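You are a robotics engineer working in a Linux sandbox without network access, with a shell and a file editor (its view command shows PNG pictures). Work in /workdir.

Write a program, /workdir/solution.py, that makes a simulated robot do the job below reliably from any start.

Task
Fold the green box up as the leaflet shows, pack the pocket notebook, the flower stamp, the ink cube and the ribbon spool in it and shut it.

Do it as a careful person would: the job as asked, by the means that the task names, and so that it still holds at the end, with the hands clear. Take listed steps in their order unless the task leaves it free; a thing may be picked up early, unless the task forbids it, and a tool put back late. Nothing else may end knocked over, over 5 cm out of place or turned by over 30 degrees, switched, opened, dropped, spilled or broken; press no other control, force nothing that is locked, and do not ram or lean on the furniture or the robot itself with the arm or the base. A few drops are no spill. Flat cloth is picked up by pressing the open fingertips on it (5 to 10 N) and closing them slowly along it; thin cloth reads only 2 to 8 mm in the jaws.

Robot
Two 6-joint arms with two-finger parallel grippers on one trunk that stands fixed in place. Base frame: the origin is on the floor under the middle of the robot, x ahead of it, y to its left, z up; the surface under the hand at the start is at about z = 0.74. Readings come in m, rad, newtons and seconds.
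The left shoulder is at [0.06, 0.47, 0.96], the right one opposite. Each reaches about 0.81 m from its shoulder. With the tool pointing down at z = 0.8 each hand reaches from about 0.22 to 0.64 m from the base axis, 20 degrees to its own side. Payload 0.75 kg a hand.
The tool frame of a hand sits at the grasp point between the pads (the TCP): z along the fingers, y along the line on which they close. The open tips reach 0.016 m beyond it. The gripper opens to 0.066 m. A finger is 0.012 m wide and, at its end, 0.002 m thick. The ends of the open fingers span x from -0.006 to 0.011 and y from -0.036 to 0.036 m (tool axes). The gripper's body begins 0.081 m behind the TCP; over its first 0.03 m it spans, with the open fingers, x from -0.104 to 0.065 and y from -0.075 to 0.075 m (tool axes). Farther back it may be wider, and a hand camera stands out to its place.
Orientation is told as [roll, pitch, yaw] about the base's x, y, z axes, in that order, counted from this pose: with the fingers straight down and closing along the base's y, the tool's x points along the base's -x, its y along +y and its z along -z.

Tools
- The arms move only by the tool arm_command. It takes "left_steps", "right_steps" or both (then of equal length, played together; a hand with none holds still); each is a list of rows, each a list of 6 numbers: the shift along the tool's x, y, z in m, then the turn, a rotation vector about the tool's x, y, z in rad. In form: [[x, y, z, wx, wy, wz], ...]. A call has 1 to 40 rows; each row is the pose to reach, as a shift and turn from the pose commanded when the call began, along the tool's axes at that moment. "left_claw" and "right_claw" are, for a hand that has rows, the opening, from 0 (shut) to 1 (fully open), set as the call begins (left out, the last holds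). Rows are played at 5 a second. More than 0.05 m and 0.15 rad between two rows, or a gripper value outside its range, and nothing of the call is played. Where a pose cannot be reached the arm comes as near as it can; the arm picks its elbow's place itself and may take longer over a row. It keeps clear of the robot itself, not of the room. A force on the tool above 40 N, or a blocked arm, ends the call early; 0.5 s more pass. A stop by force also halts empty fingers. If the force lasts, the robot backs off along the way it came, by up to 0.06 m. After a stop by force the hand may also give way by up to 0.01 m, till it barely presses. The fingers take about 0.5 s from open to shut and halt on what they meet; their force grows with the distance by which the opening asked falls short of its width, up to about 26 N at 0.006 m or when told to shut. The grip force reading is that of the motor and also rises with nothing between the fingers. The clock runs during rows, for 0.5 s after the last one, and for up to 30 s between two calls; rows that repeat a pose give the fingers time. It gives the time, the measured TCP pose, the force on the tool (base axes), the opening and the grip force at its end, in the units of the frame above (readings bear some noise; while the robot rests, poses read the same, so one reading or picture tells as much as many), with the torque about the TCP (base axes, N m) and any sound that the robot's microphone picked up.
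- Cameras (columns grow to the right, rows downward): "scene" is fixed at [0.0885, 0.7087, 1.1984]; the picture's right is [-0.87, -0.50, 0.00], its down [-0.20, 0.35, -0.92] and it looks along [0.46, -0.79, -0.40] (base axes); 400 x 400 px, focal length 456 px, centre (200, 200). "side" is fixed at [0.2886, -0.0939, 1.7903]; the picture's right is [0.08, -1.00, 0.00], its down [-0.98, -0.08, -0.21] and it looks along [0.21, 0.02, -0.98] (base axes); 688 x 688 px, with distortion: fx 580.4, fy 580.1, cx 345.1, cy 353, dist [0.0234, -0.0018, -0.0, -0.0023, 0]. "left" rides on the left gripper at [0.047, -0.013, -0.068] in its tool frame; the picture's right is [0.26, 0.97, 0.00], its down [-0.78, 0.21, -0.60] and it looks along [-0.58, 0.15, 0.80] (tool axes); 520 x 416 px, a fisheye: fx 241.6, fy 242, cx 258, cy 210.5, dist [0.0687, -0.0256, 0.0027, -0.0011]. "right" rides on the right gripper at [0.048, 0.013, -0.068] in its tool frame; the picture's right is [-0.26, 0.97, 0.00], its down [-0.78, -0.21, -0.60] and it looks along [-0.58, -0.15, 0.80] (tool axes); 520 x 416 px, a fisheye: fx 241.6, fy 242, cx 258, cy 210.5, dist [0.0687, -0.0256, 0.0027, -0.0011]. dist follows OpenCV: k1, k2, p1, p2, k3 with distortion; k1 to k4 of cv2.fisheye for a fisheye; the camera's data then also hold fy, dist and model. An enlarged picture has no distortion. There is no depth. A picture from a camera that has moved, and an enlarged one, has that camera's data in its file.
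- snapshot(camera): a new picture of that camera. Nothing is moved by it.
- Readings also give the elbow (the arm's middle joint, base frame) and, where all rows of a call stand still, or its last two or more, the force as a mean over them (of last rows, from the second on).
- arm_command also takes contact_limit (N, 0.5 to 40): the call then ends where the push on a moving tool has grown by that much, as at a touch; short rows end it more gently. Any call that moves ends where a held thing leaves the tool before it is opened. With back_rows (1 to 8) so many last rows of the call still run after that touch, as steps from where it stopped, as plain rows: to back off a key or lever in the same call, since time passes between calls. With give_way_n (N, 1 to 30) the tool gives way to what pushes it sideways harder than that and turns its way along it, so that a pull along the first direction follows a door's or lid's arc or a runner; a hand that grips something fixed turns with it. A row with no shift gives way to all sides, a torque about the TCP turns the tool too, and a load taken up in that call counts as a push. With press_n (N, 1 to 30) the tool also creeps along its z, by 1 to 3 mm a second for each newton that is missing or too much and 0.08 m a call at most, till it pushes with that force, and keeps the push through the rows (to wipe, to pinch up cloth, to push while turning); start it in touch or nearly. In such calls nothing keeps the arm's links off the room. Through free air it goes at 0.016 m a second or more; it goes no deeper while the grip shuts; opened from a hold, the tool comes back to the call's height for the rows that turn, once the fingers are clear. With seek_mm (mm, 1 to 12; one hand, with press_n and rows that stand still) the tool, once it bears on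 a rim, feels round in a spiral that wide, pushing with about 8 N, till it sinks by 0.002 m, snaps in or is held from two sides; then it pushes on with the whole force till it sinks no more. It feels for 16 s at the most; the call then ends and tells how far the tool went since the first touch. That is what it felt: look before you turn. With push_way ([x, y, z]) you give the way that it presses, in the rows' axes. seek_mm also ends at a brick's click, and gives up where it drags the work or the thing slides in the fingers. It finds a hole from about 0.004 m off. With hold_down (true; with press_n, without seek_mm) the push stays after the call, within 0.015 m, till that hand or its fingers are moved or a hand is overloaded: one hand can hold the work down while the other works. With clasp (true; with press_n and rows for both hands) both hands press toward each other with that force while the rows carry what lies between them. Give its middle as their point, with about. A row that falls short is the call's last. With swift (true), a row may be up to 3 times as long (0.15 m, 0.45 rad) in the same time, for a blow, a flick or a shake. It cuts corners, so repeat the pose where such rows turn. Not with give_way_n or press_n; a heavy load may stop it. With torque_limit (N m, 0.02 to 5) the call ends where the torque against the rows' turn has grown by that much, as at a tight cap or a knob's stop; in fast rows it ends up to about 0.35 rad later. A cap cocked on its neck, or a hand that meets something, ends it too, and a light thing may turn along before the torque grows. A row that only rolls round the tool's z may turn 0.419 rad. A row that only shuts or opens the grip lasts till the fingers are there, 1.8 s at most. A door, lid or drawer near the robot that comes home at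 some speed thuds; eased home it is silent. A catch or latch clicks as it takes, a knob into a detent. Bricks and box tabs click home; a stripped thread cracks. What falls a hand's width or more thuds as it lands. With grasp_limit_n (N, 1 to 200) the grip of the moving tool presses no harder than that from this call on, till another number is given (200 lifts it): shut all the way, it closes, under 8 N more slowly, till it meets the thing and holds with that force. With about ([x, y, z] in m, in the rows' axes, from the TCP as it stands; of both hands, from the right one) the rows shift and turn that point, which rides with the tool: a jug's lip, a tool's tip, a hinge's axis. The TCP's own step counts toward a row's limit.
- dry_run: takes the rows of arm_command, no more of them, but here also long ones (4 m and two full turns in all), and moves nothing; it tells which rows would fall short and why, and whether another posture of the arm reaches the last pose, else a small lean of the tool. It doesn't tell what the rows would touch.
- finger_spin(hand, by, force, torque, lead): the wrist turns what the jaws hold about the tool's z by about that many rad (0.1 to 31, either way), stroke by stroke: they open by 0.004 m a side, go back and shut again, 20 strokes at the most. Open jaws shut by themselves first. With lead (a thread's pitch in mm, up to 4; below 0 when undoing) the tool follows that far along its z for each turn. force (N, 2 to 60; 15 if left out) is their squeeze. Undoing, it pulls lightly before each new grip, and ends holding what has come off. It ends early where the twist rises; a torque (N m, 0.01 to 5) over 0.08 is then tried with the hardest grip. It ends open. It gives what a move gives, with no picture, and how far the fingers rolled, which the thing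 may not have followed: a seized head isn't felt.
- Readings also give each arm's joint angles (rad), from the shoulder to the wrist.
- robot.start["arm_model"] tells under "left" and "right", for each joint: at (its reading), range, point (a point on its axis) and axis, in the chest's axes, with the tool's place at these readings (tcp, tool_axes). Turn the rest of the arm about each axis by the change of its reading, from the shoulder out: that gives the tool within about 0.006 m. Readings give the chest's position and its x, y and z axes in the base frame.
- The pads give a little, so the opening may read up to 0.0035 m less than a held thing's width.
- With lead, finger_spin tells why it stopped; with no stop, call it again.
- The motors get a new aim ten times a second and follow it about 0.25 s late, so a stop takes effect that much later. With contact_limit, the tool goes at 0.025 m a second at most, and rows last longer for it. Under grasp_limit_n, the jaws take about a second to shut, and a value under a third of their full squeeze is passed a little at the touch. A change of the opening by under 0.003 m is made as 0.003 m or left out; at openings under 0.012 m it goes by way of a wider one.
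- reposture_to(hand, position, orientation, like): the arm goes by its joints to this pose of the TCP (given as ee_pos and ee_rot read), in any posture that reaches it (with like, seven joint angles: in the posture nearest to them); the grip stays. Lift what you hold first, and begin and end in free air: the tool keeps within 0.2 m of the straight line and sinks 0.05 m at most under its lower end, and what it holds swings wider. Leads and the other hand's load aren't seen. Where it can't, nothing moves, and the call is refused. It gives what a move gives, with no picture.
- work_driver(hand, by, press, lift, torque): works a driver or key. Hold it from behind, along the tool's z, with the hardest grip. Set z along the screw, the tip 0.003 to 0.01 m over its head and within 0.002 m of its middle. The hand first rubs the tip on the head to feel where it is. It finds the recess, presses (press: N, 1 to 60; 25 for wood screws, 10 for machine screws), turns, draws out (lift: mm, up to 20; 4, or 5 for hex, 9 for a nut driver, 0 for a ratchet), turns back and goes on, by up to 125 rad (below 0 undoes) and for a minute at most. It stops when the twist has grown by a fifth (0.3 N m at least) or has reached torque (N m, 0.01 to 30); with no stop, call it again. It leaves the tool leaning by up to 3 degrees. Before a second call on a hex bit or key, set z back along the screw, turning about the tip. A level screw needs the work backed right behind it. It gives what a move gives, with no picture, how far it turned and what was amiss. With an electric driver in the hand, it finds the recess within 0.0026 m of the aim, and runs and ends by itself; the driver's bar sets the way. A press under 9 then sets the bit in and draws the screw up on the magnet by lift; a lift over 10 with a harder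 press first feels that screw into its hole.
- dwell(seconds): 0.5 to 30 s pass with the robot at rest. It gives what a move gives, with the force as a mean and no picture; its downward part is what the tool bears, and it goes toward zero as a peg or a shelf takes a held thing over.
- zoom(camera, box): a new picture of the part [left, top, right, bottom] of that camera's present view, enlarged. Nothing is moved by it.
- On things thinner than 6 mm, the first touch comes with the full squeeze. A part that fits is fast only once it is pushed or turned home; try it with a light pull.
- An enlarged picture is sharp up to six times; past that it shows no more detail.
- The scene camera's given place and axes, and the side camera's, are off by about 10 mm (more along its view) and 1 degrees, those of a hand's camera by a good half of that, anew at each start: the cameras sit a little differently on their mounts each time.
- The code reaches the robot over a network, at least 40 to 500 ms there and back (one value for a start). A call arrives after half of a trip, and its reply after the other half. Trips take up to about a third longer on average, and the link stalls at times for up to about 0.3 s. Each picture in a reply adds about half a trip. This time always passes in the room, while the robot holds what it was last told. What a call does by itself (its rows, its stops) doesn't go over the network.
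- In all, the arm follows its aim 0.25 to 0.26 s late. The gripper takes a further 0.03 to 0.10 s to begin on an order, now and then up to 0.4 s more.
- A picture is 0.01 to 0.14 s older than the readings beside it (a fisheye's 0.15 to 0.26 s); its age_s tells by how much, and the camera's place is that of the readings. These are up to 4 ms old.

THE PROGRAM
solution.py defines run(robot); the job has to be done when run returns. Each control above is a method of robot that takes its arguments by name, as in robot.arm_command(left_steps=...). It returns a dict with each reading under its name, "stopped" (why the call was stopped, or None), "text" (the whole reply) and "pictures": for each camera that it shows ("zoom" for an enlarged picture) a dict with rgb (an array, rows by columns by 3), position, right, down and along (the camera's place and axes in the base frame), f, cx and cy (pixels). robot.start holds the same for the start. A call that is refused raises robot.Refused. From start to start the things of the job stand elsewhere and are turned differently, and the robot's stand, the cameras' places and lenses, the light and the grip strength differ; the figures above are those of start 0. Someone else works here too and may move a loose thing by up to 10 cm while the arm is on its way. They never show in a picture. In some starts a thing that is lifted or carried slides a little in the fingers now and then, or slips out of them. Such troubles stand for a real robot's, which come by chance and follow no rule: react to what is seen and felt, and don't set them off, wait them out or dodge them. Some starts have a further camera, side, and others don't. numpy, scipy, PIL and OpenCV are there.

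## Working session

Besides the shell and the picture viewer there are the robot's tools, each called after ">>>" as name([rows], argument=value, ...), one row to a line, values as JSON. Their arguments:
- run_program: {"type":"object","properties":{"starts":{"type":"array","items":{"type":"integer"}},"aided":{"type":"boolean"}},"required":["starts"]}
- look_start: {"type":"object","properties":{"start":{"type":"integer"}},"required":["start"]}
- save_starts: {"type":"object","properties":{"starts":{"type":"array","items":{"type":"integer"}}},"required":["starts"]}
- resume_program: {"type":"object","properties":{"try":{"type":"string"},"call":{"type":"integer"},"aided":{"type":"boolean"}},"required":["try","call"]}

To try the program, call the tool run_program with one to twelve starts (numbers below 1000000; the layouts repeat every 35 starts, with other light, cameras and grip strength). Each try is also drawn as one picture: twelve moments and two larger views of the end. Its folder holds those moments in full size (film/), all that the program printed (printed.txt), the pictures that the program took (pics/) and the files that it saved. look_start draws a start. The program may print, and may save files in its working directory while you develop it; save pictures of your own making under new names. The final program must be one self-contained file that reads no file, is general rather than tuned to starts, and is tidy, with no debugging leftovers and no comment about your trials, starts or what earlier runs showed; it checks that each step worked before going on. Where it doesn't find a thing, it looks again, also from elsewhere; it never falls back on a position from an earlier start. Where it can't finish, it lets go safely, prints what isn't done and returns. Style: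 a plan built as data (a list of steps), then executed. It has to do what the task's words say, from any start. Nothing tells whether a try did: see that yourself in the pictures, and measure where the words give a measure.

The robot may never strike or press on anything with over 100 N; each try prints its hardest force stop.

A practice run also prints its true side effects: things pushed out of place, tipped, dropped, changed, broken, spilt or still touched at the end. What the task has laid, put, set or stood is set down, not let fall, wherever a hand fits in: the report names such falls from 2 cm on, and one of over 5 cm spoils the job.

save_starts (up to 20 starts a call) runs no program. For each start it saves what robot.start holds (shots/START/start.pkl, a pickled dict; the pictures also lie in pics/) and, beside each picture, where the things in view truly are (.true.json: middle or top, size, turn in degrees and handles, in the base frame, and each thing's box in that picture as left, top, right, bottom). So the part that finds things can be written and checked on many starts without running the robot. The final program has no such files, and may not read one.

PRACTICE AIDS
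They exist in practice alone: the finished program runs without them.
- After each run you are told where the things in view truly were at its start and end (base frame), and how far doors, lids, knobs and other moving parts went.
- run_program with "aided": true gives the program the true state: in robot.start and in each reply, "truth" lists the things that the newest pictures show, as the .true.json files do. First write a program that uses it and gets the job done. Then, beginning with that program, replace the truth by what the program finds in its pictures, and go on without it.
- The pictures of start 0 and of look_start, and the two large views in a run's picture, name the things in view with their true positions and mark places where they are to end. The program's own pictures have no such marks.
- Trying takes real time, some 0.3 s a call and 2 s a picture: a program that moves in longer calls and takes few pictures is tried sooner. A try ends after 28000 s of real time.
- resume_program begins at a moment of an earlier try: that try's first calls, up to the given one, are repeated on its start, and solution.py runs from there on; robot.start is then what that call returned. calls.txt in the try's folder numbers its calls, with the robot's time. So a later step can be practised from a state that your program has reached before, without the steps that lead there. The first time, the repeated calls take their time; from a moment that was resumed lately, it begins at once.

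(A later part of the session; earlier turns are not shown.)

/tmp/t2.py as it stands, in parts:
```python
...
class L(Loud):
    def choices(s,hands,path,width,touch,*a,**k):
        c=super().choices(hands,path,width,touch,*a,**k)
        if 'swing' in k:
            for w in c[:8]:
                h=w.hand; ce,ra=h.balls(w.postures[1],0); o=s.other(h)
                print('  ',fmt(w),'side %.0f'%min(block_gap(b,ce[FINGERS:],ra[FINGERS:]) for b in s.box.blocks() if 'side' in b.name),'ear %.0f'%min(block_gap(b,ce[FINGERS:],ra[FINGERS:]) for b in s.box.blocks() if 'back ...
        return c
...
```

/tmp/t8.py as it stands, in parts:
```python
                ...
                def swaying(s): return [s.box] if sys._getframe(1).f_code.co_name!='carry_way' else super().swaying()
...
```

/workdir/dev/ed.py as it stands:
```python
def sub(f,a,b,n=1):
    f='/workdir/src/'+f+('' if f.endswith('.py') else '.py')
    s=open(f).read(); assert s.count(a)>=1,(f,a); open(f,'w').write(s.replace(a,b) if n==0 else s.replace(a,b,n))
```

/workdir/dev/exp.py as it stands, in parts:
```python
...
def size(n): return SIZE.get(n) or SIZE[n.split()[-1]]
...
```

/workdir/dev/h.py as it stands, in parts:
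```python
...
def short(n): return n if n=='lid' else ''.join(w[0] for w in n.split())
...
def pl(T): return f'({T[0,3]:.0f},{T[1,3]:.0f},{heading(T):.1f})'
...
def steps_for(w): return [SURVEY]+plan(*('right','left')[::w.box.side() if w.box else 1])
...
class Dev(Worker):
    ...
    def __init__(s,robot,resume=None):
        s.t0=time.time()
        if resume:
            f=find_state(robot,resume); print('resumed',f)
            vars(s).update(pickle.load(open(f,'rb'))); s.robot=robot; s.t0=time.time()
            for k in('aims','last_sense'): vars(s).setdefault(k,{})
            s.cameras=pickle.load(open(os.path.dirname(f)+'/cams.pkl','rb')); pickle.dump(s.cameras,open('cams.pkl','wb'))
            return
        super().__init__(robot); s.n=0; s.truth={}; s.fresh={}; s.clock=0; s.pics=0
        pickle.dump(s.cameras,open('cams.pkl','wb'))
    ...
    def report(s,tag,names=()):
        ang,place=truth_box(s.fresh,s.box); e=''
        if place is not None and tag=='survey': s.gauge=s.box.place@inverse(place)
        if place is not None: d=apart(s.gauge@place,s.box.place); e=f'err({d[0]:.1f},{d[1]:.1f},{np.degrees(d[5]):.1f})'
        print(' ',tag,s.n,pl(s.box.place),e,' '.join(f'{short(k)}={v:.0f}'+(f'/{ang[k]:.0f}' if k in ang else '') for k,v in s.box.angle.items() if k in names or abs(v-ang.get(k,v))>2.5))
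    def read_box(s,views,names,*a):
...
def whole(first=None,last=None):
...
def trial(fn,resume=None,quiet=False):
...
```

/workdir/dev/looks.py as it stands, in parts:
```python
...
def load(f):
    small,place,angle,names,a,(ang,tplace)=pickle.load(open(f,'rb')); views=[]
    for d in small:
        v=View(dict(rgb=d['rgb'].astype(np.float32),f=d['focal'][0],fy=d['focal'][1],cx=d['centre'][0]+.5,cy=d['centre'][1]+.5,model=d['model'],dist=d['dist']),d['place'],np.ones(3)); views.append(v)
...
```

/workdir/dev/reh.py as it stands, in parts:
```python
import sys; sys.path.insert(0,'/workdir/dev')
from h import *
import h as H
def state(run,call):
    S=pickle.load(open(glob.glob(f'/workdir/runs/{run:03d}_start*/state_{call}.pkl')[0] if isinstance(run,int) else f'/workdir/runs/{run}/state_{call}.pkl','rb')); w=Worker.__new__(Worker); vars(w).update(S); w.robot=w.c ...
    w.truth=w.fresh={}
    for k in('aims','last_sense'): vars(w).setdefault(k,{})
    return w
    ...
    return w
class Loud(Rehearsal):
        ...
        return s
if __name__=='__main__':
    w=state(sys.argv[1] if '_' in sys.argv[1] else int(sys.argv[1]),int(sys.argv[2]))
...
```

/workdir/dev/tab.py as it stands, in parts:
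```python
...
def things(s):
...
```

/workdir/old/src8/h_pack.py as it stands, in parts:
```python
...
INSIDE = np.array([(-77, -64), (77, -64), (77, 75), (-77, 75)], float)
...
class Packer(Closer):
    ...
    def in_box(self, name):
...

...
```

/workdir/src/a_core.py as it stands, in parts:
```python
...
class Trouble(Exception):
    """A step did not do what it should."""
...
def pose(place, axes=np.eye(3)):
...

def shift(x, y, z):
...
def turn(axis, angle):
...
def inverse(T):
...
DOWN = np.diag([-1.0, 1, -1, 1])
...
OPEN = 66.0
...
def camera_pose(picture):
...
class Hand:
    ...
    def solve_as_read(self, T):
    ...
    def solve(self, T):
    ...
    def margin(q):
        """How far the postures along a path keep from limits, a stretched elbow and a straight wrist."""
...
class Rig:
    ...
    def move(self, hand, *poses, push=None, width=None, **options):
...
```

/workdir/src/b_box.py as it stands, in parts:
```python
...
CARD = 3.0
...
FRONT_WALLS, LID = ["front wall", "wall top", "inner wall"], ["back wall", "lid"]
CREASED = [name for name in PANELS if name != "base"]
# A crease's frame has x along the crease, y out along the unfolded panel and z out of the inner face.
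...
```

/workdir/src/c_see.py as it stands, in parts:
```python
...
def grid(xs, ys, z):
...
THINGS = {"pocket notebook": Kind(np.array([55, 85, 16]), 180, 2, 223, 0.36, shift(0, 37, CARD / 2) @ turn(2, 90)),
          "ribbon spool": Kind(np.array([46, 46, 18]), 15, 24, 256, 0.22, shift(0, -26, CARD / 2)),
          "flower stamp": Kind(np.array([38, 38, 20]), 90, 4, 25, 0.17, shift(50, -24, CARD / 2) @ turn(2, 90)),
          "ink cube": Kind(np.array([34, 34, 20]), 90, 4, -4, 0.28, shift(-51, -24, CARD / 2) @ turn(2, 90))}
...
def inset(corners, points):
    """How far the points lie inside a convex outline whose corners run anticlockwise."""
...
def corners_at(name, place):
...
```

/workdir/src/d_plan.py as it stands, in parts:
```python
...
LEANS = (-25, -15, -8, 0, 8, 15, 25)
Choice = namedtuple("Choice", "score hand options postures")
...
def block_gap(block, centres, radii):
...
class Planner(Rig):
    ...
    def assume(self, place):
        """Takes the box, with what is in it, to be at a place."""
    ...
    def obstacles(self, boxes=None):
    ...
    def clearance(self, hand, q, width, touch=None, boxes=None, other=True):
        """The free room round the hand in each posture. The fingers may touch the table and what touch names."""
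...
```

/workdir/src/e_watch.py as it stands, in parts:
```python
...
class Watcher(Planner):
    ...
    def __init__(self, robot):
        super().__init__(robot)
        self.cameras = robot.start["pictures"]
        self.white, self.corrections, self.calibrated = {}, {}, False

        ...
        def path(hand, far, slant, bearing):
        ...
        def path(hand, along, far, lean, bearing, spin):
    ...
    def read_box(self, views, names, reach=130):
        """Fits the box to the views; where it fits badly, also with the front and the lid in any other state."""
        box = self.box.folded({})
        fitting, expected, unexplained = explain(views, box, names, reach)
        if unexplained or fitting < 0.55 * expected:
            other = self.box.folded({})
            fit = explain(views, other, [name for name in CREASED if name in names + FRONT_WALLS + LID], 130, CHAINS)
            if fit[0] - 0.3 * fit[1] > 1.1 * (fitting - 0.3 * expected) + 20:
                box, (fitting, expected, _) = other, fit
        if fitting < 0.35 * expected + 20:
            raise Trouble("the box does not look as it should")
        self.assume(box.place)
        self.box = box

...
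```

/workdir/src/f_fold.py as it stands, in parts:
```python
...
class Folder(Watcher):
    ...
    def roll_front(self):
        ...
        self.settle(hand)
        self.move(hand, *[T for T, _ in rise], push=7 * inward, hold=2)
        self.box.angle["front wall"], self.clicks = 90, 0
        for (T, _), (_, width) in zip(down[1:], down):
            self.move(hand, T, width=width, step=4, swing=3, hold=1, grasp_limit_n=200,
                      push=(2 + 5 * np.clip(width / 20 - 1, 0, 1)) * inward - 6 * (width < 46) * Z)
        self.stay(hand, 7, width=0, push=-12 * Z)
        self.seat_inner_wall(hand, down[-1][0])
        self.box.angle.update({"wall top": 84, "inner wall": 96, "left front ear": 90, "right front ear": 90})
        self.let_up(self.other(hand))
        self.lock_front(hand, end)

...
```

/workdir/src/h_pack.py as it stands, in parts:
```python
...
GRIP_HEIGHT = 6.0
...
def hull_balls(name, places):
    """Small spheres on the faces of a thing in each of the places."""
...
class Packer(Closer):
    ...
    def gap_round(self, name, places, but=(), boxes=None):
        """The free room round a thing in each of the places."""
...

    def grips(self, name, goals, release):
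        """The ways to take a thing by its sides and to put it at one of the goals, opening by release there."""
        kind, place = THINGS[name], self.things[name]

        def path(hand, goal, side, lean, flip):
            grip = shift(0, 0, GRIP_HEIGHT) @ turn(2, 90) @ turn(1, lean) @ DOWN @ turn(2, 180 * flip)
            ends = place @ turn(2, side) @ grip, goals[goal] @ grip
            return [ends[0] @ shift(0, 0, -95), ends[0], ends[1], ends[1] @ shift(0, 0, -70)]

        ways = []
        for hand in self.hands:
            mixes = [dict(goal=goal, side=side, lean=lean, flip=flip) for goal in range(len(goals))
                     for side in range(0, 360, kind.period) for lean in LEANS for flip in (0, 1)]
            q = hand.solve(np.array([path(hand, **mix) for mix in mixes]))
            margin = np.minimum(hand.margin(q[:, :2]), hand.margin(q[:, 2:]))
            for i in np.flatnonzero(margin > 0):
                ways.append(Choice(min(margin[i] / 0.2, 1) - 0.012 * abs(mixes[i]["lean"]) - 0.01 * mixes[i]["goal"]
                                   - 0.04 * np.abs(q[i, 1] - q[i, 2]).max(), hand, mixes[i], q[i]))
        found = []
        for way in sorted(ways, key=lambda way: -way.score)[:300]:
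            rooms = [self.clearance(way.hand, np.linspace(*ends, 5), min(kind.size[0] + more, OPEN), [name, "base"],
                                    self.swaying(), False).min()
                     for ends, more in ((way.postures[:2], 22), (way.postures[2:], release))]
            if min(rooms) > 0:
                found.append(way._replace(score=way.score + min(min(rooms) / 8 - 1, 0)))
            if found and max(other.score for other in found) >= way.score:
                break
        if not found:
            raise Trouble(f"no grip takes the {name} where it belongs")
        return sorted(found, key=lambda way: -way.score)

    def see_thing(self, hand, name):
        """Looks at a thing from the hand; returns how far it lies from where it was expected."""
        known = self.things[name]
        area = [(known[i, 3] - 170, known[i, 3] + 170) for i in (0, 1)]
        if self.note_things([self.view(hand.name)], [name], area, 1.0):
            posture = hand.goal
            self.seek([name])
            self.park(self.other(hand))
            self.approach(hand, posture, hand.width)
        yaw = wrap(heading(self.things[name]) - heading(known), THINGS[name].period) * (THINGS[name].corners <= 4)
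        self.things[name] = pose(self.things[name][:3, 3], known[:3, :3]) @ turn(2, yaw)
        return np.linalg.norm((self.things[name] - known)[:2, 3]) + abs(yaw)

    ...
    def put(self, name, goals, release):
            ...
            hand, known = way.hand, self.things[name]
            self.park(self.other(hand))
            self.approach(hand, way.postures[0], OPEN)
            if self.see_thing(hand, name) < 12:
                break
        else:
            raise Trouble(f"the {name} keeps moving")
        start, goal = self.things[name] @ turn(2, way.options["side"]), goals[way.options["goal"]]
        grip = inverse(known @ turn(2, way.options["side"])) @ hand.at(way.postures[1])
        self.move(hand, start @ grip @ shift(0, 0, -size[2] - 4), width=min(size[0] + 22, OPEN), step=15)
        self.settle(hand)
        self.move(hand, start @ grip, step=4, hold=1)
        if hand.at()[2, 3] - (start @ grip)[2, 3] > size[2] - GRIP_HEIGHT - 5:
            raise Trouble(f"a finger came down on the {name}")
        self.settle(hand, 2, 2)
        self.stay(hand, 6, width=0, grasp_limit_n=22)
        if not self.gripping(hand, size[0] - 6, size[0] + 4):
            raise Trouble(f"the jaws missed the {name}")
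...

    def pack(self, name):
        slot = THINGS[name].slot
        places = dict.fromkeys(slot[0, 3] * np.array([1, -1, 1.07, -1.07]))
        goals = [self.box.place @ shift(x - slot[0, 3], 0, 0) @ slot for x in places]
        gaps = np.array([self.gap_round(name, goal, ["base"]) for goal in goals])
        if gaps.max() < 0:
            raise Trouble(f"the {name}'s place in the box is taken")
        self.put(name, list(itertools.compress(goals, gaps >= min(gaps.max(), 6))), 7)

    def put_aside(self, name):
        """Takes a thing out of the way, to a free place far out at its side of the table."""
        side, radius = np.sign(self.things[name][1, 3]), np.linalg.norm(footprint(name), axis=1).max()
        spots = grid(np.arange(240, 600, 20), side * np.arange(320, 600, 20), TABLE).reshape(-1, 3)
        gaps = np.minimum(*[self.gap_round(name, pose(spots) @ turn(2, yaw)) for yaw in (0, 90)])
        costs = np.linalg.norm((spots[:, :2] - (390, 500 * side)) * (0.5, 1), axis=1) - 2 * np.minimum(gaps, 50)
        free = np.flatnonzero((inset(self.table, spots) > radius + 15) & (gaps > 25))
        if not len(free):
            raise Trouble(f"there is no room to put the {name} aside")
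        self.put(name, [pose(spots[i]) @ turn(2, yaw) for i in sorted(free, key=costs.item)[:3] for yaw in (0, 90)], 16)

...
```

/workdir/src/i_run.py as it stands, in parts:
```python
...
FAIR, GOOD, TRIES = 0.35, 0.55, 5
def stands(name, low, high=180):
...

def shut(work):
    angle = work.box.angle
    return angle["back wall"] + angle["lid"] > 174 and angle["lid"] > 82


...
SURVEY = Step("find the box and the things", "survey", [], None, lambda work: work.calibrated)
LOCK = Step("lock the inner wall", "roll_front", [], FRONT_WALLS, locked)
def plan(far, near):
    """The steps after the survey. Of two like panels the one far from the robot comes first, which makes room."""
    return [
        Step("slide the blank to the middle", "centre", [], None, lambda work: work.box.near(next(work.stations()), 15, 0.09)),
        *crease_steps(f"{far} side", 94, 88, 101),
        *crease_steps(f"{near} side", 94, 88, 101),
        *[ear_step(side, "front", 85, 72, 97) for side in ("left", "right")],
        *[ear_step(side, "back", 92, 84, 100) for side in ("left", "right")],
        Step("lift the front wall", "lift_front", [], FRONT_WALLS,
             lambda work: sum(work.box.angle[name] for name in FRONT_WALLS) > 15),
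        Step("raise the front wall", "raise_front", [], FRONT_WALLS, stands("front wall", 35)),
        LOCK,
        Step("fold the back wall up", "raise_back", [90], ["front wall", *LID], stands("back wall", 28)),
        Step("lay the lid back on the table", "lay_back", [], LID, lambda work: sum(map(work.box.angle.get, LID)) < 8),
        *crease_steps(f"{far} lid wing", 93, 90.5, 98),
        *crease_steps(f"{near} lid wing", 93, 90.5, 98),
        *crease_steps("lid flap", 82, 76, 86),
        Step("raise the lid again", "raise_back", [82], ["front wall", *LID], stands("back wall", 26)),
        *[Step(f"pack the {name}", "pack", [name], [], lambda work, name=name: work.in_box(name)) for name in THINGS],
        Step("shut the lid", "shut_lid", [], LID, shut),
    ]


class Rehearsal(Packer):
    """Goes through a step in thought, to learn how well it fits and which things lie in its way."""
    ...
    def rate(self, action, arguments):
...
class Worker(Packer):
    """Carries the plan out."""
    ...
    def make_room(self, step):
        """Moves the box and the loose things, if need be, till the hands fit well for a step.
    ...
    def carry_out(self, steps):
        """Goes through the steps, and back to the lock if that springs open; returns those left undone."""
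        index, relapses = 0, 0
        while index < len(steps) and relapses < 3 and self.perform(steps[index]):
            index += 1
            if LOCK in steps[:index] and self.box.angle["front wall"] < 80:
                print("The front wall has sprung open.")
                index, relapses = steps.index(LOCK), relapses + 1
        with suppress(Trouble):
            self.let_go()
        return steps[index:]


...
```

```bash
cd /workdir; cat > dev/replay.py <<'E'
"""replay.py RUN_startS [n:trouble_at_pic ...]: feeds a pure run's pictures to the present code; saves states in /tmp/rp_S_<step>.pkl"""
import sys; sys.path.insert(0,'/workdir/dev')
from reh import *
class End(Exception): pass
class Fake:
    class Refused(Exception): pass
class Replay(Worker):
    gripping=staticmethod(Rehearsal.gripping)
    def call(s,*a,**k): pass
    anchor=call
    def play(s,postures,pushes=None,widths=None,**o):
        for hand,q in postures.items():
            hand.goal=hand.read=q[-1]; hand.width=(widths or {}).get(hand,hand.width)
            if hand.load and s.last in s.drops: s.drops.remove(s.last); hand.width=0; raise Trouble('injected')
    def lock_front(s,*a): super().lock_front(*a); s.clicks=2
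    def picture(s,camera,points=None):
        if not s.files: raise End
        f=s.files.pop(0); kind=os.path.basename(f)[:-4].split('_')[1]; s.last=int(os.path.basename(f).split('_')[0])
        if kind!=(camera if points is None else 'zoom'): print('DESYNC',f,camera,points is None); raise End
        j=json.load(open(f[:-3]+'json')); j['rgb']=cv2.imread(f)[...,::-1].copy()
        if kind in('left','right'):
            h=getattr(s,kind); h.reading=camera_pose(j)@inverse(h.given_mount); h.read=h.solve_as_read(h.reading)
        return j
    def read_box(s,views,names,*a):
        old=dict(s.box.angle); super().read_box(views,names,*a)
        print('  look',s.last,pl(s.box.place),' '.join(f'{short(k)}={v:.0f}' for k,v in s.box.angle.items() if k in names or abs(v-old[k])>3),flush=True)
    def note_things(s,views,names,*a,**k):
        old=dict(s.things); m=super().note_things(views,names,*a,**k); o=[short(n)+pl(T) for n,T in s.things.items() if T is not old.get(n)]
        if o: print('  things',s.last,*o)
        return m
    def perform(s,step):
        k=[x[:3] for x in steps_for(s)].index(step[:3]); print(f'#{k}',step.title,s.last,flush=True)
        pickle.dump({n:v for n,v in vars(s).items() if n not in('robot','cameras')},open(f'/tmp/rp_{s.no}_{k}.pkl','wb'))
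        return super().perform(step)
    def slide(s,g): print('  slide',pl(g)); super().slide(g)
def rp(no,k):
    w=Worker.__new__(Worker); vars(w).update(pickle.load(open(f'/tmp/rp_{no}_{k}.pkl','rb'))); w.robot=w.cameras=None; return w
if __name__=='__main__':
    run=sys.argv[1]; no=run.split('start')[1]
    robot=Fake(); robot.start=pickle.load(open(f'/workdir/shots/{no}/start.pkl','rb'))
    w=Replay(robot); w.no=no; w.last=0; w.drops=list(map(int,sys.argv[2:]))
    w.files=sorted((f for f in glob.glob(f'/workdir/runs/{run}/pics/*.png') if not os.path.basename(f).startswith('000')),key=lambda f:int(os.path.basename(f).split('_')[0]))
    with suppress(End):
        w.carry_out([SURVEY]); w.carry_out(steps_for(w)[1:])
E
(timeout 560 python3 dev/replay.py 118_start70 1029 > /tmp/o1 2>&1 & timeout 560 python3 dev/replay.py 118_start98 > /tmp/o2 2>&1; wait); tail -50 /tmp/o1; echo; tail -30 /tmp/o2
```

```text
  look 443 (468,-90,-1.0) ls=87 lbe=90
#9 turn in the right back ear 443
  slide (410,-80,0.0)
  look 467 (409,-79,-0.4) ls=90
  look 503 (409,-80,-0.3) rs=93 rbe=91
#10 lift the front wall 503
  look 524 (410,-74,-0.4) rfe=82 iw=23
  look 534 (410,-74,-0.4) lbe=94 fw=0 wt=3 iw=18
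#11 raise the front wall 534
  look 571 (410,-75,-0.6) rs=90 fw=48 wt=7 iw=63
#12 lock the inner wall 571
  look 635 (412,-74,0.4) fw=90 wt=100 iw=60
#13 fold the back wall up 635
  look 666 (411,-106,0.0) fw=90 wt=92 iw=74 bw=-0 lid=1
  things 666 fs(428,270,-168.0)
  look 694 (411,-110,-0.3) fw=90 bw=43 lid=-0
#14 lay the lid back on the table 694
  look 724 (411,-111,-0.4) bw=1 lid=-0
#15 lift the right lid wing 724
  look 745 (397,-109,-0.2) rlw=23
  look 763 (394,-107,-0.5) rlw=66
#16 fold the right lid wing 763
  look 796 (395,-107,-0.1) rlw=95
#17 lift the left lid wing 796
  slide (460,-80,0.0)
  look 819 (457,-79,-0.1) 
  look 843 (458,-79,-2.1) llw=23
  look 863 (460,-81,-2.1) llw=64
#18 fold the left lid wing 863
  look 897 (460,-81,-2.3) llw=94
#19 lift the lid flap 897
  look 918 (460,-85,-2.4) lf=23
  look 939 (460,-85,-2.4) lf=64
#20 fold the lid flap 939
  look 972 (459,-85,-2.6) lf=83
#21 raise the lid again 972
  look 1002 (459,-89,-2.7) lbe=89 fw=91 bw=34 lid=1
#22 pack the pocket notebook 1002
  slide (410,-50,0.0)
  look 1024 (409,-51,-0.8) 
  things 1029 pn(622,306,145.5)
While trying to pack the pocket notebook: injected.
  look 1048 (409,-51,-0.8) 
  things 1050 pn(619,306,-34.5)
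  things 1055 pn(620,305,-34.5)
  things 1072 pn(409,-13,-91.5)
  look 1080 (409,-51,-0.8) 
#23 pack the ribbon spool 1080
  things 1085 rs(561,-421,-0.8)
DESYNC /workdir/runs/118_start70/pics/1112_left.png scene False

  look 748 (397,-70,-1.1) llw=24
  look 768 (396,-72,-1.6) llw=66
#18 fold the left lid wing 768
  look 803 (398,-70,-2.0) llw=94
#19 lift the lid flap 803
  look 826 (398,-78,-1.2) lf=24
  look 846 (399,-76,-0.8) lf=65
#20 fold the lid flap 846
  look 882 (399,-77,-0.7) lf=84
#21 raise the lid again 882
  look 910 (399,-80,-0.8) fw=91 bw=33 lid=6
#22 pack the pocket notebook 910
  slide (410,-50,0.0)
  look 931 (410,-51,-0.4) 
  things 937 pn(249,379,-100.5)
  things 955 pn(410,-14,88.5)
  look 963 (410,-51,-0.4) 
#23 pack the ribbon spool 963
  things 968 rs(314,-375,-0.4)
  things 983 rs(407,-80,-0.4)
  look 992 (410,-51,-0.5) 
#24 pack the flower stamp 992
  slide (410,40,-12.0)
  look 1012 (409,40,-12.9) 
  things 1017 fs(226,240,13.5)
  things 1035 fs(455,4,75.0)
  look 1043 (409,40,-12.9) 
#25 pack the ink cube 1043
While trying to pack the ink cube: no grip takes the ink cube where it belongs.
  look 1059 (409,40,-12.9) 
```

```bash
cd /workdir; cat > /tmp/t11.py <<'E'
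import sys; sys.path.insert(0,'/workdir/dev')
from replay import *
w=rp(70,23); name='ribbon spool'
print({short(k):round(float(v)) for k,v in w.box.angle.items()},{k:pl(v) for k,v in w.things.items()})
goal=w.box.place@THINGS[name].slot
balls=hull_balls(name,goal)
print(sorted((round(float(block_gap(b,*balls)),1),b.name) for b in w.obstacles())[:5])
r=Loud(w).rate('pack',[name]); print(r.worst,r.log)
w=rp(98,25); name='ink cube'
print({k:pl(v) for k,v in w.things.items()})
r=Loud(w).rate('put_aside',[name]); print(r.worst,r.log)
for hand in w.hands[1:]:
  for side in (0,90,180,270):
    for lean in (-35,-25,-15,0,15,25,35):
        o=f'{side} {lean}:'
        for flip in (0,1):
            T=w.things[name]@turn(2,side)@shift(0,0,GRIP_HEIGHT)@turn(2,90)@turn(1,lean)@DOWN@turn(2,180*flip)
            q=hand.solve(np.array([T@shift(0,0,-95),T])); o+=f' m{hand.margin(q):.2f} c{w.clearance(hand,np.linspace(*q,5),56,[name,"base"],w.swaying(),False).min():.0f} |'
        if side<180: print(o)
E
python3 /tmp/t11.py
```

```text
{'b': 0, 'rs': 90, 'ls': 90, 'rfe': 90, 'lfe': 90, 'rbe': 90, 'lbe': 90, 'fw': 91, 'wt': 90, 'iw': 74, 'bw': 34, 'lid': 0, 'rlw': 96, 'llw': 95, 'lf': 82} {'ribbon spool': '(561,-421,0.0)', 'flower stamp': '(428,270,-168.0)', 'ink cube': '(373,-433,1.5)', 'pocket notebook': '(409,-13,88.5)'}
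[(0.0, 'base'), (12.9, 'inner wall'), (14.4, 'pocket notebook'), (32.0, 'front wall'), (34.9, 'right front ear')]
0.9701752771337313 ['r 0.97 go=0,si=345,le=0,fl=0']
{'ink cube': '(224,-430,133.5)', 'pocket notebook': '(417,76,76.0)', 'ribbon spool': '(400,12,-12.9)', 'flower stamp': '(455,4,75.0)'}
-1.0 ['no grip takes the ink cube where it belongs']
0 -35: m-0.06 c14 | m0.71 c8 |
0 -25: m-0.02 c1 | m0.54 c-1 |
0 -15: m0.04 c-13 | m0.35 c-6 |
0 0: m0.03 c-40 | m0.04 c-32 |
0 15: m-0.03 c-44 | m-0.04 c-44 |
0 25: m0.09 c-44 | m-1.00 c-44 |
0 35: m0.07 c-44 | m-1.00 c-44 |
90 -35: m-1.00 c-44 | m0.28 c-44 |
90 -25: m0.03 c-44 | m0.22 c-44 |
90 -15: m0.06 c-44 | m0.06 c-44 |
90 0: m0.04 c-35 | m0.03 c-43 |
90 15: m0.28 c-9 | m0.27 c-17 |
90 25: m0.45 c-4 | m0.30 c-4 |
90 35: m0.62 c4 | m0.22 c9 |
```

```bash
cd /workdir; cat > /tmp/e4.py <<'E'
import sys,re; sys.path.insert(0,'/workdir/dev')
from ed import sub
s=open('/workdir/src/h_pack.py').read()
a=s.index('    def grips('); b=s.index('    def see_thing(')
s=s[:a]+'''    def grips(self, name, goals, release):
        """The ways to take a thing by its sides and to put it at one of the goals, opening by release there."""
        kind, ways = THINGS[name], []
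        sides = [self.things[name] @ turn(2, side) for side in range(0, 360, kind.period)]

        def descents(hand, places, height, more):
            def path(hand, at, lean, flip):
                T = places[at] @ shift(0, 0, GRIP_HEIGHT) @ turn(2, 90) @ turn(1, lean) @ DOWN @ turn(2, 180 * flip)
                return T @ pose(np.linspace(-height * Z, 0 * Z, 5))

            return self.choices([hand], path, min(kind.size[0] + more, OPEN), [name, "base"],
                                lambda at, lean, flip: 0.012 * abs(lean), self.swaying(), other=False, room=8,
                                at=range(len(places)), lean=(*LEANS, -35, 35, -45, 45), flip=(0, 1))

        for hand in self.hands:
            with suppress(Trouble):
                for put, take in itertools.product(descents(hand, goals, 70, release), descents(hand, sides, 95, 22)):
                    if (take.options["lean"], take.options["flip"]) == (put.options["lean"], put.options["flip"]):
                        cost = 0.01 * put.options["at"] + 0.04 * np.abs(take.postures[-1] - put.postures[-1]).max()
                        ways.append(Choice(min(take.score, put.score) - cost, hand,
                                           dict(side=kind.period * take.options["at"], goal=put.options["at"]), take.postures))
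        if not ways:
            raise Trouble(f"no grip takes the {name} where it belongs")
        return sorted(ways, key=lambda way: -way.score)

'''+s[b:]
a=s.index('    def pack('); b=s.index('    def put_aside(')
s=s[:a]+'''    def pack(self, name):
        """Puts a thing in its slot or, if something lies there, where the box has most room."""
        slot = THINGS[name].slot
        slots = [shift(x - slot[0, 3], 0, 0) @ slot for x in dict.fromkeys(slot[0, 3] * np.array([1, -1, 1.07, -1.07]))]
        spots = [pose(spot) @ turn(2, yaw) for spot in grid(np.arange(-54, 55, 6), np.arange(-42, 55, 6), CARD / 2).reshape(-1, 3)
                 for yaw in (0, 90)]
        for places in (slots, [spot for spot in spots if inset(INSIDE, corners_at(name, spot)).min() > 2]):
            goals = self.box.place @ np.array(places)
            gaps = self.gap_round(name, goals, ["base"])
            if gaps.max() > 2:
                best = np.argsort(-np.minimum(gaps, 8), kind="stable")[:8]
                return self.put(name, goals[best[gaps[best] >= min(gaps.max() - 1, 6)]], 7)
        raise Trouble(f"there is no room for the {name} in the box")

'''+s[b:]
open('/workdir/src/h_pack.py','w').write(s)
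sub('h_pack','@ hand.at(way.postures[1])\n        self.move(hand, start @ grip @ shift','@ hand.at(way.postures[-1])\n        self.move(hand, start @ grip @ shift')
sub('b_box','CREASED = [','DOUBLED = {"wall top": 81, "inner wall": 98}\nCREASED = [')
sub('f_fold','self.box.angle.update({"wall top": 84, "inner wall": 96, "left front ear": 90, "right front ear": 90})','self.box.angle.update({**DOUBLED, "left front ear": 90, "right front ear": 90})')
sub('e_watch','self.white, self.corrections, self.calibrated = {}, {}, False','self.white, self.corrections, self.calibrated, self.tabs_home = {}, {}, False, False')
sub('e_watch','''        """Fits the box to the views; where it fits badly, also with the front and the lid in any other state."""''',
'''        """Fits the box to the views; where it fits badly, also with the front and the lid in any other state.

        The locked inner wall shows only as green on green, so it counts as upright while the front wall stands.
        """''')
sub('e_watch','''        self.assume(box.place)
        self.box = box''','''        if self.tabs_home and box.angle["front wall"] >= 80:
            box.angle.update(DOUBLED)
        self.assume(box.place)
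        self.box = box''')
sub('i_run','''            if LOCK in steps[:index] and self.box.angle["front wall"] < 80:
''','''            self.tabs_home = LOCK in steps[:index] and self.box.angle["front wall"] >= 80
            if LOCK in steps[:index] and not self.tabs_home:
''')
E
python3 /tmp/e4.py
sed -i "s/for k in('aims','last_sense'): vars(w).setdefault(k,{})/for k in('aims','last_sense','tabs_home'): vars(w).setdefault(k,{})/" dev/reh.py
sed -i "s/for k in('aims','last_sense'): vars(s).setdefault(k,{})/for k in('aims','last_sense','tabs_home'): vars(s).setdefault(k,{})/" dev/h.py
cat > /tmp/t12.py <<'E'
import sys; sys.path.insert(0,'/workdir/dev')
from replay import *
from simall import Sim
def go(w,k):
    w.__class__=Sim; w.ev=[]; w.brushed=set(); w.tabs_home=True
    for st in steps_for(w)[k:26]:
        t=time.time(); w.make_room(st); r=Loud(w).rate(st.action,st.arguments); getattr(w,st.action)(*st.arguments)
        print(st.title,w.ev,f'{r.worst:.2f}',r.log,pl(inverse(w.box.place)@w.things[st.arguments[0]]),f'{time.time()-t:.0f}s',flush=True); w.ev=[]
go(rp(98,25),25)
go(rp(70,22),22)
w=rp(70,23); w.things['pocket notebook']=w.box.place@shift(-10,10,1.5)@turn(2,70); go(w,23)
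w=rp(70,23); w.things['pocket notebook']=w.box.place@shift(-30,5,1.5)@turn(2,10); go(w,23)
E
python3 /tmp/t12.py
```

```text
pack the ink cube ['>(360,-170,0.0)'] 0.55 ['r 0.55 si=270,go=0'] (-51,-24,90.0) 54s
pack the pocket notebook ['>(410,-50,0.0)'] 0.79 ['l 0.79 si=180,go=0'] (0,37,90.0) 8s
pack the ribbon spool [] 0.97 ['r 0.97 si=0,go=0'] (0,-26,0.0) 3s
pack the flower stamp ['>(435,-50,-24.0)'] 0.76 ['l 0.76 si=270,go=2'] (-54,-24,90.0) 20s
pack the ink cube [] 0.95 ['r 0.95 si=0,go=0'] (51,-24,90.0) 2sTraceback (most recent call last):
  File "/tmp/t12.py", line 11, in <module>
    w=rp(70,23); w.things['pocket notebook']=w.box.place@shift(-10,10,1.5)@turn(2,70); go(w,23)
                                                                                       ~~^^^^^^
  File "/tmp/t12.py", line 7, in go
    t=time.time(); w.make_room(st); r=Loud(w).rate(st.action,st.arguments); getattr(w,st.action)(*st.arguments)
                                                                            ~~~~~~~~~~~~~~~~~~~~^^^^^^^^^^^^^^^
  File "h_pack.py", line 173, in pack
  File "h_pack.py", line 126, in put
    b.keep(); print('end',b.stamp()); sys.stdout=out
                          ^^^^^^^^^^^^^^^^^^^^^^^^^^
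  File "h_pack.py", line 59, in grips
    T=B@h.at(); G=B@h.at(h.goal)
h.Trouble: no grip takes the ribbon spool where it belongs
```

```bash
cd /workdir; cat > /tmp/t13.py <<'E'
import sys; sys.path.insert(0,'/workdir/dev')
from replay import *
from simall import Sim
for nb in ((0,20,90),(-20,22,80),(-40,10,5),(10,-20,90)):
    w=rp(70,23); w.things['pocket notebook']=w.box.place@shift(*nb[:2],1.5)@turn(2,nb[2]); w.things['flower stamp']=shift(400,330,740); w.assume(shift(410,-20,741.5)); o=str(nb)
    for name in list(THINGS)[1:]:
        t=time.time(); r=Loud(w).rate('pack',[name]); o+=f' | {r.worst:.2f} {r.log} '+(pl(inverse(w.box.place)@r.things[name]) if name in r.things else '')+f' {time.time()-t:.1f}s'; w.things=r.things
    print(o)
E
python3 /tmp/t13.py
```

```text
(0, 20, 90) | 0.93 ['r 0.93 si=0,go=4'] (-36,-36,0.0) 1.3s | 0.49 ['l 0.49 si=0,go=4'] (30,-36,0.0) 0.8s | -1.00 ['there is no room for the ink cube in the box'] (-37,-413,1.5) 0.1s
(-20, 22, 80) | 0.81 ['r 0.81 si=15,go=7'] (48,-18,90.0) 0.8s | -1.00 ['no grip takes the flower stamp where it belongs'] (-10,350,0.0) 0.1s | -1.00 ['no grip takes the ink cube where it belongs'] (-37,-413,1.5) 0.1s
(-40, 10, 5) | 0.78 ['r 0.78 si=15,go=1'] (18,18,90.0) 1.2s | 0.49 ['l 0.49 si=0,go=4'] (30,-36,0.0) 1.0s | -1.00 ['there is no room for the ink cube in the box'] (-37,-413,1.5) 0.1s
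(10, -20, 90) | 0.81 ['r 0.81 si=270,go=6'] (-36,42,0.0) 1.0s | 0.89 ['l 0.89 si=90,go=5'] (18,48,90.0) 0.8s | 0.96 ['r 0.96 si=0,go=0'] (-55,-24,90.0) 0.4s
```

```bash
cd /workdir; cat > /tmp/e5.py <<'E'
import sys,re; sys.path.insert(0,'/workdir/dev')
from ed import sub
s=open('/workdir/src/h_pack.py').read()
a=s.index('    def pack('); b=s.index('    def put_aside(')
s=s[:a]+'''    def slots(self, name):
        """The places in the box that will do for a thing: its slot, the mirror image, and both a little farther out."""
        slot = THINGS[name].slot
        return [self.box.place @ shift(x - slot[0, 3], 0, 0) @ slot
                for x in dict.fromkeys(slot[0, 3] * np.array([1, -1, 1.07, -1.07]))]

    def off_slot(self, name):
        corners = corners_at(name, self.things[name])[:, None]
        return min(np.linalg.norm((corners - corners_at(name, slot))[..., :2], axis=-1).min(1).max() for slot in self.slots(name))

    def pack(self, name):
        gaps = np.array([self.gap_round(name, slot, ["base"]) for slot in self.slots(name)])
        if gaps.max() < 0:
            raise Trouble(f"the {name}'s place in the box is taken")
        self.put(name, list(itertools.compress(self.slots(name), gaps >= min(gaps.max(), 6))), 7)

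'''+s[b:]
open('/workdir/src/h_pack.py','w').write(s)
sub('i_run','''def shut(work):''','''def packed(name):
    """A thing that has come to lie off its slot is taken again if the fingers fit round it."""
    return lambda work: work.in_box(name) and (work.off_slot(name) < 9 or Rehearsal(work).rate("pack", [name]).worst < FAIR)


def shut(work):''')
sub('i_run','[], lambda work, name=name: work.in_box(name)) for name in THINGS]','[], packed(name)) for name in THINGS]')
E
python3 /tmp/e5.py
cat > /tmp/t13.py <<'E'
import sys; sys.path.insert(0,'/workdir/dev')
from replay import *
from simall import Sim
name='pocket notebook'
for nb in ((0,37,90),(3,33,93),(0,20,90),(-20,22,80),(-40,10,5),(10,-20,90),(0,0,45)):
    w=rp(70,23); w.things[name]=w.box.place@shift(*nb[:2],-1.5)@turn(2,nb[2]); o=str(nb)
    t=time.time(); r=Loud(w).rate('pack',[name]); print(o,f'{w.off_slot(name):.1f}',packed(name)(w),f' | {r.worst:.2f} {r.log} {time.time()-t:.1f}s')
E
python3 /tmp/t13.py; (python3 dev/simall.py 28 12 34 > /tmp/o1 2>&1 & python3 dev/simall.py 32 10 0 > /tmp/o2 2>&1; wait); cat /tmp/o1 /tmp/o2
```

```text
(0, 37, 90) 0.0 True  | 0.97 ['r 0.97 si=0,go=0'] 0.3s
(3, 33, 93) 7.6 True  | 1.00 ['r 1.00 si=0,go=0'] 0.3s
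(0, 20, 90) 17.0 False  | 0.99 ['r 0.99 si=0,go=0'] 0.6s
(-20, 22, 80) 33.6 False  | 0.99 ['r 0.99 si=0,go=0'] 0.5s
(-40, 10, 5) 51.8 True  | -1.00 ['no grip takes the pocket notebook where it belongs'] 0.1s
(10, -20, 90) 57.9 True  | 0.07 ['r 0.07 si=0,go=0'] 0.6s
(0, 0, 45) 67.1 False  | 0.97 ['r 0.97 si=0,go=0'] 0.7s
28 125s L(602,-102,-12.0) 4 #1 >(410,-80,0.0) | #22 >(410,-50,0.0) | #24 >(435,-50,-24.0) | #25  W0.28
12 111s L(530,-60,0.0) 4 #1 a:fs a:ic a:rs >(379,-80,0.0) | #2 >(360,-80,0.0) | #4 a:pn >(354,70,-24.0) | #6 >(386,-20,0.0) | #12 >(379,40,-12.0) | #16 >(410,-80,0.0) | #22 >(410,-50,0.0) | #24 >(410,-20,0.0)
34 54s L(554,150,15.0) 4 #1 a:rs >(392,80,180.0) | #12 >(410,50,-168.0) | #23 >(410,20,180.0) | #25 >(410,-40,180.0)
32 100s L(590,18,-15.0) 4 #1 a:rs >(386,-80,0.0) | #4 >(398,-80,0.0) | #12 >(410,-50,-12.0) | #15 >(410,-80,0.0) | #22 >(410,-50,0.0) | #24 a:fs >(410,-20,0.0)
10 55s L(674,-108,-6.0) 4 #1 a:pn >(410,80,180.0) | #23 >(410,20,180.0) | #25 >(410,-40,180.0)
0 96s L(716,-156,-3.0) 4 #1 >(410,-80,0.0) | #4 >(460,-80,0.0) | #9 >(410,-80,0.0) | #17 >(435,-80,0.0) | #22 >(460,40,12.0) | #23 >(410,-80,0.0) | #24 >(410,-20,0.0)
```

```bash
cd /workdir; sed -i 's/work.off_slot(name) < 9 /work.off_slot(name) < 11 /' src/i_run.py; cp -r src old/src10; cat > solution.py <<'E'
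import sys; sys.path.insert(0,'/workdir/dev')
from h import *
run=trial(whole(0),None,True)
E
```

```text
(no output)
```

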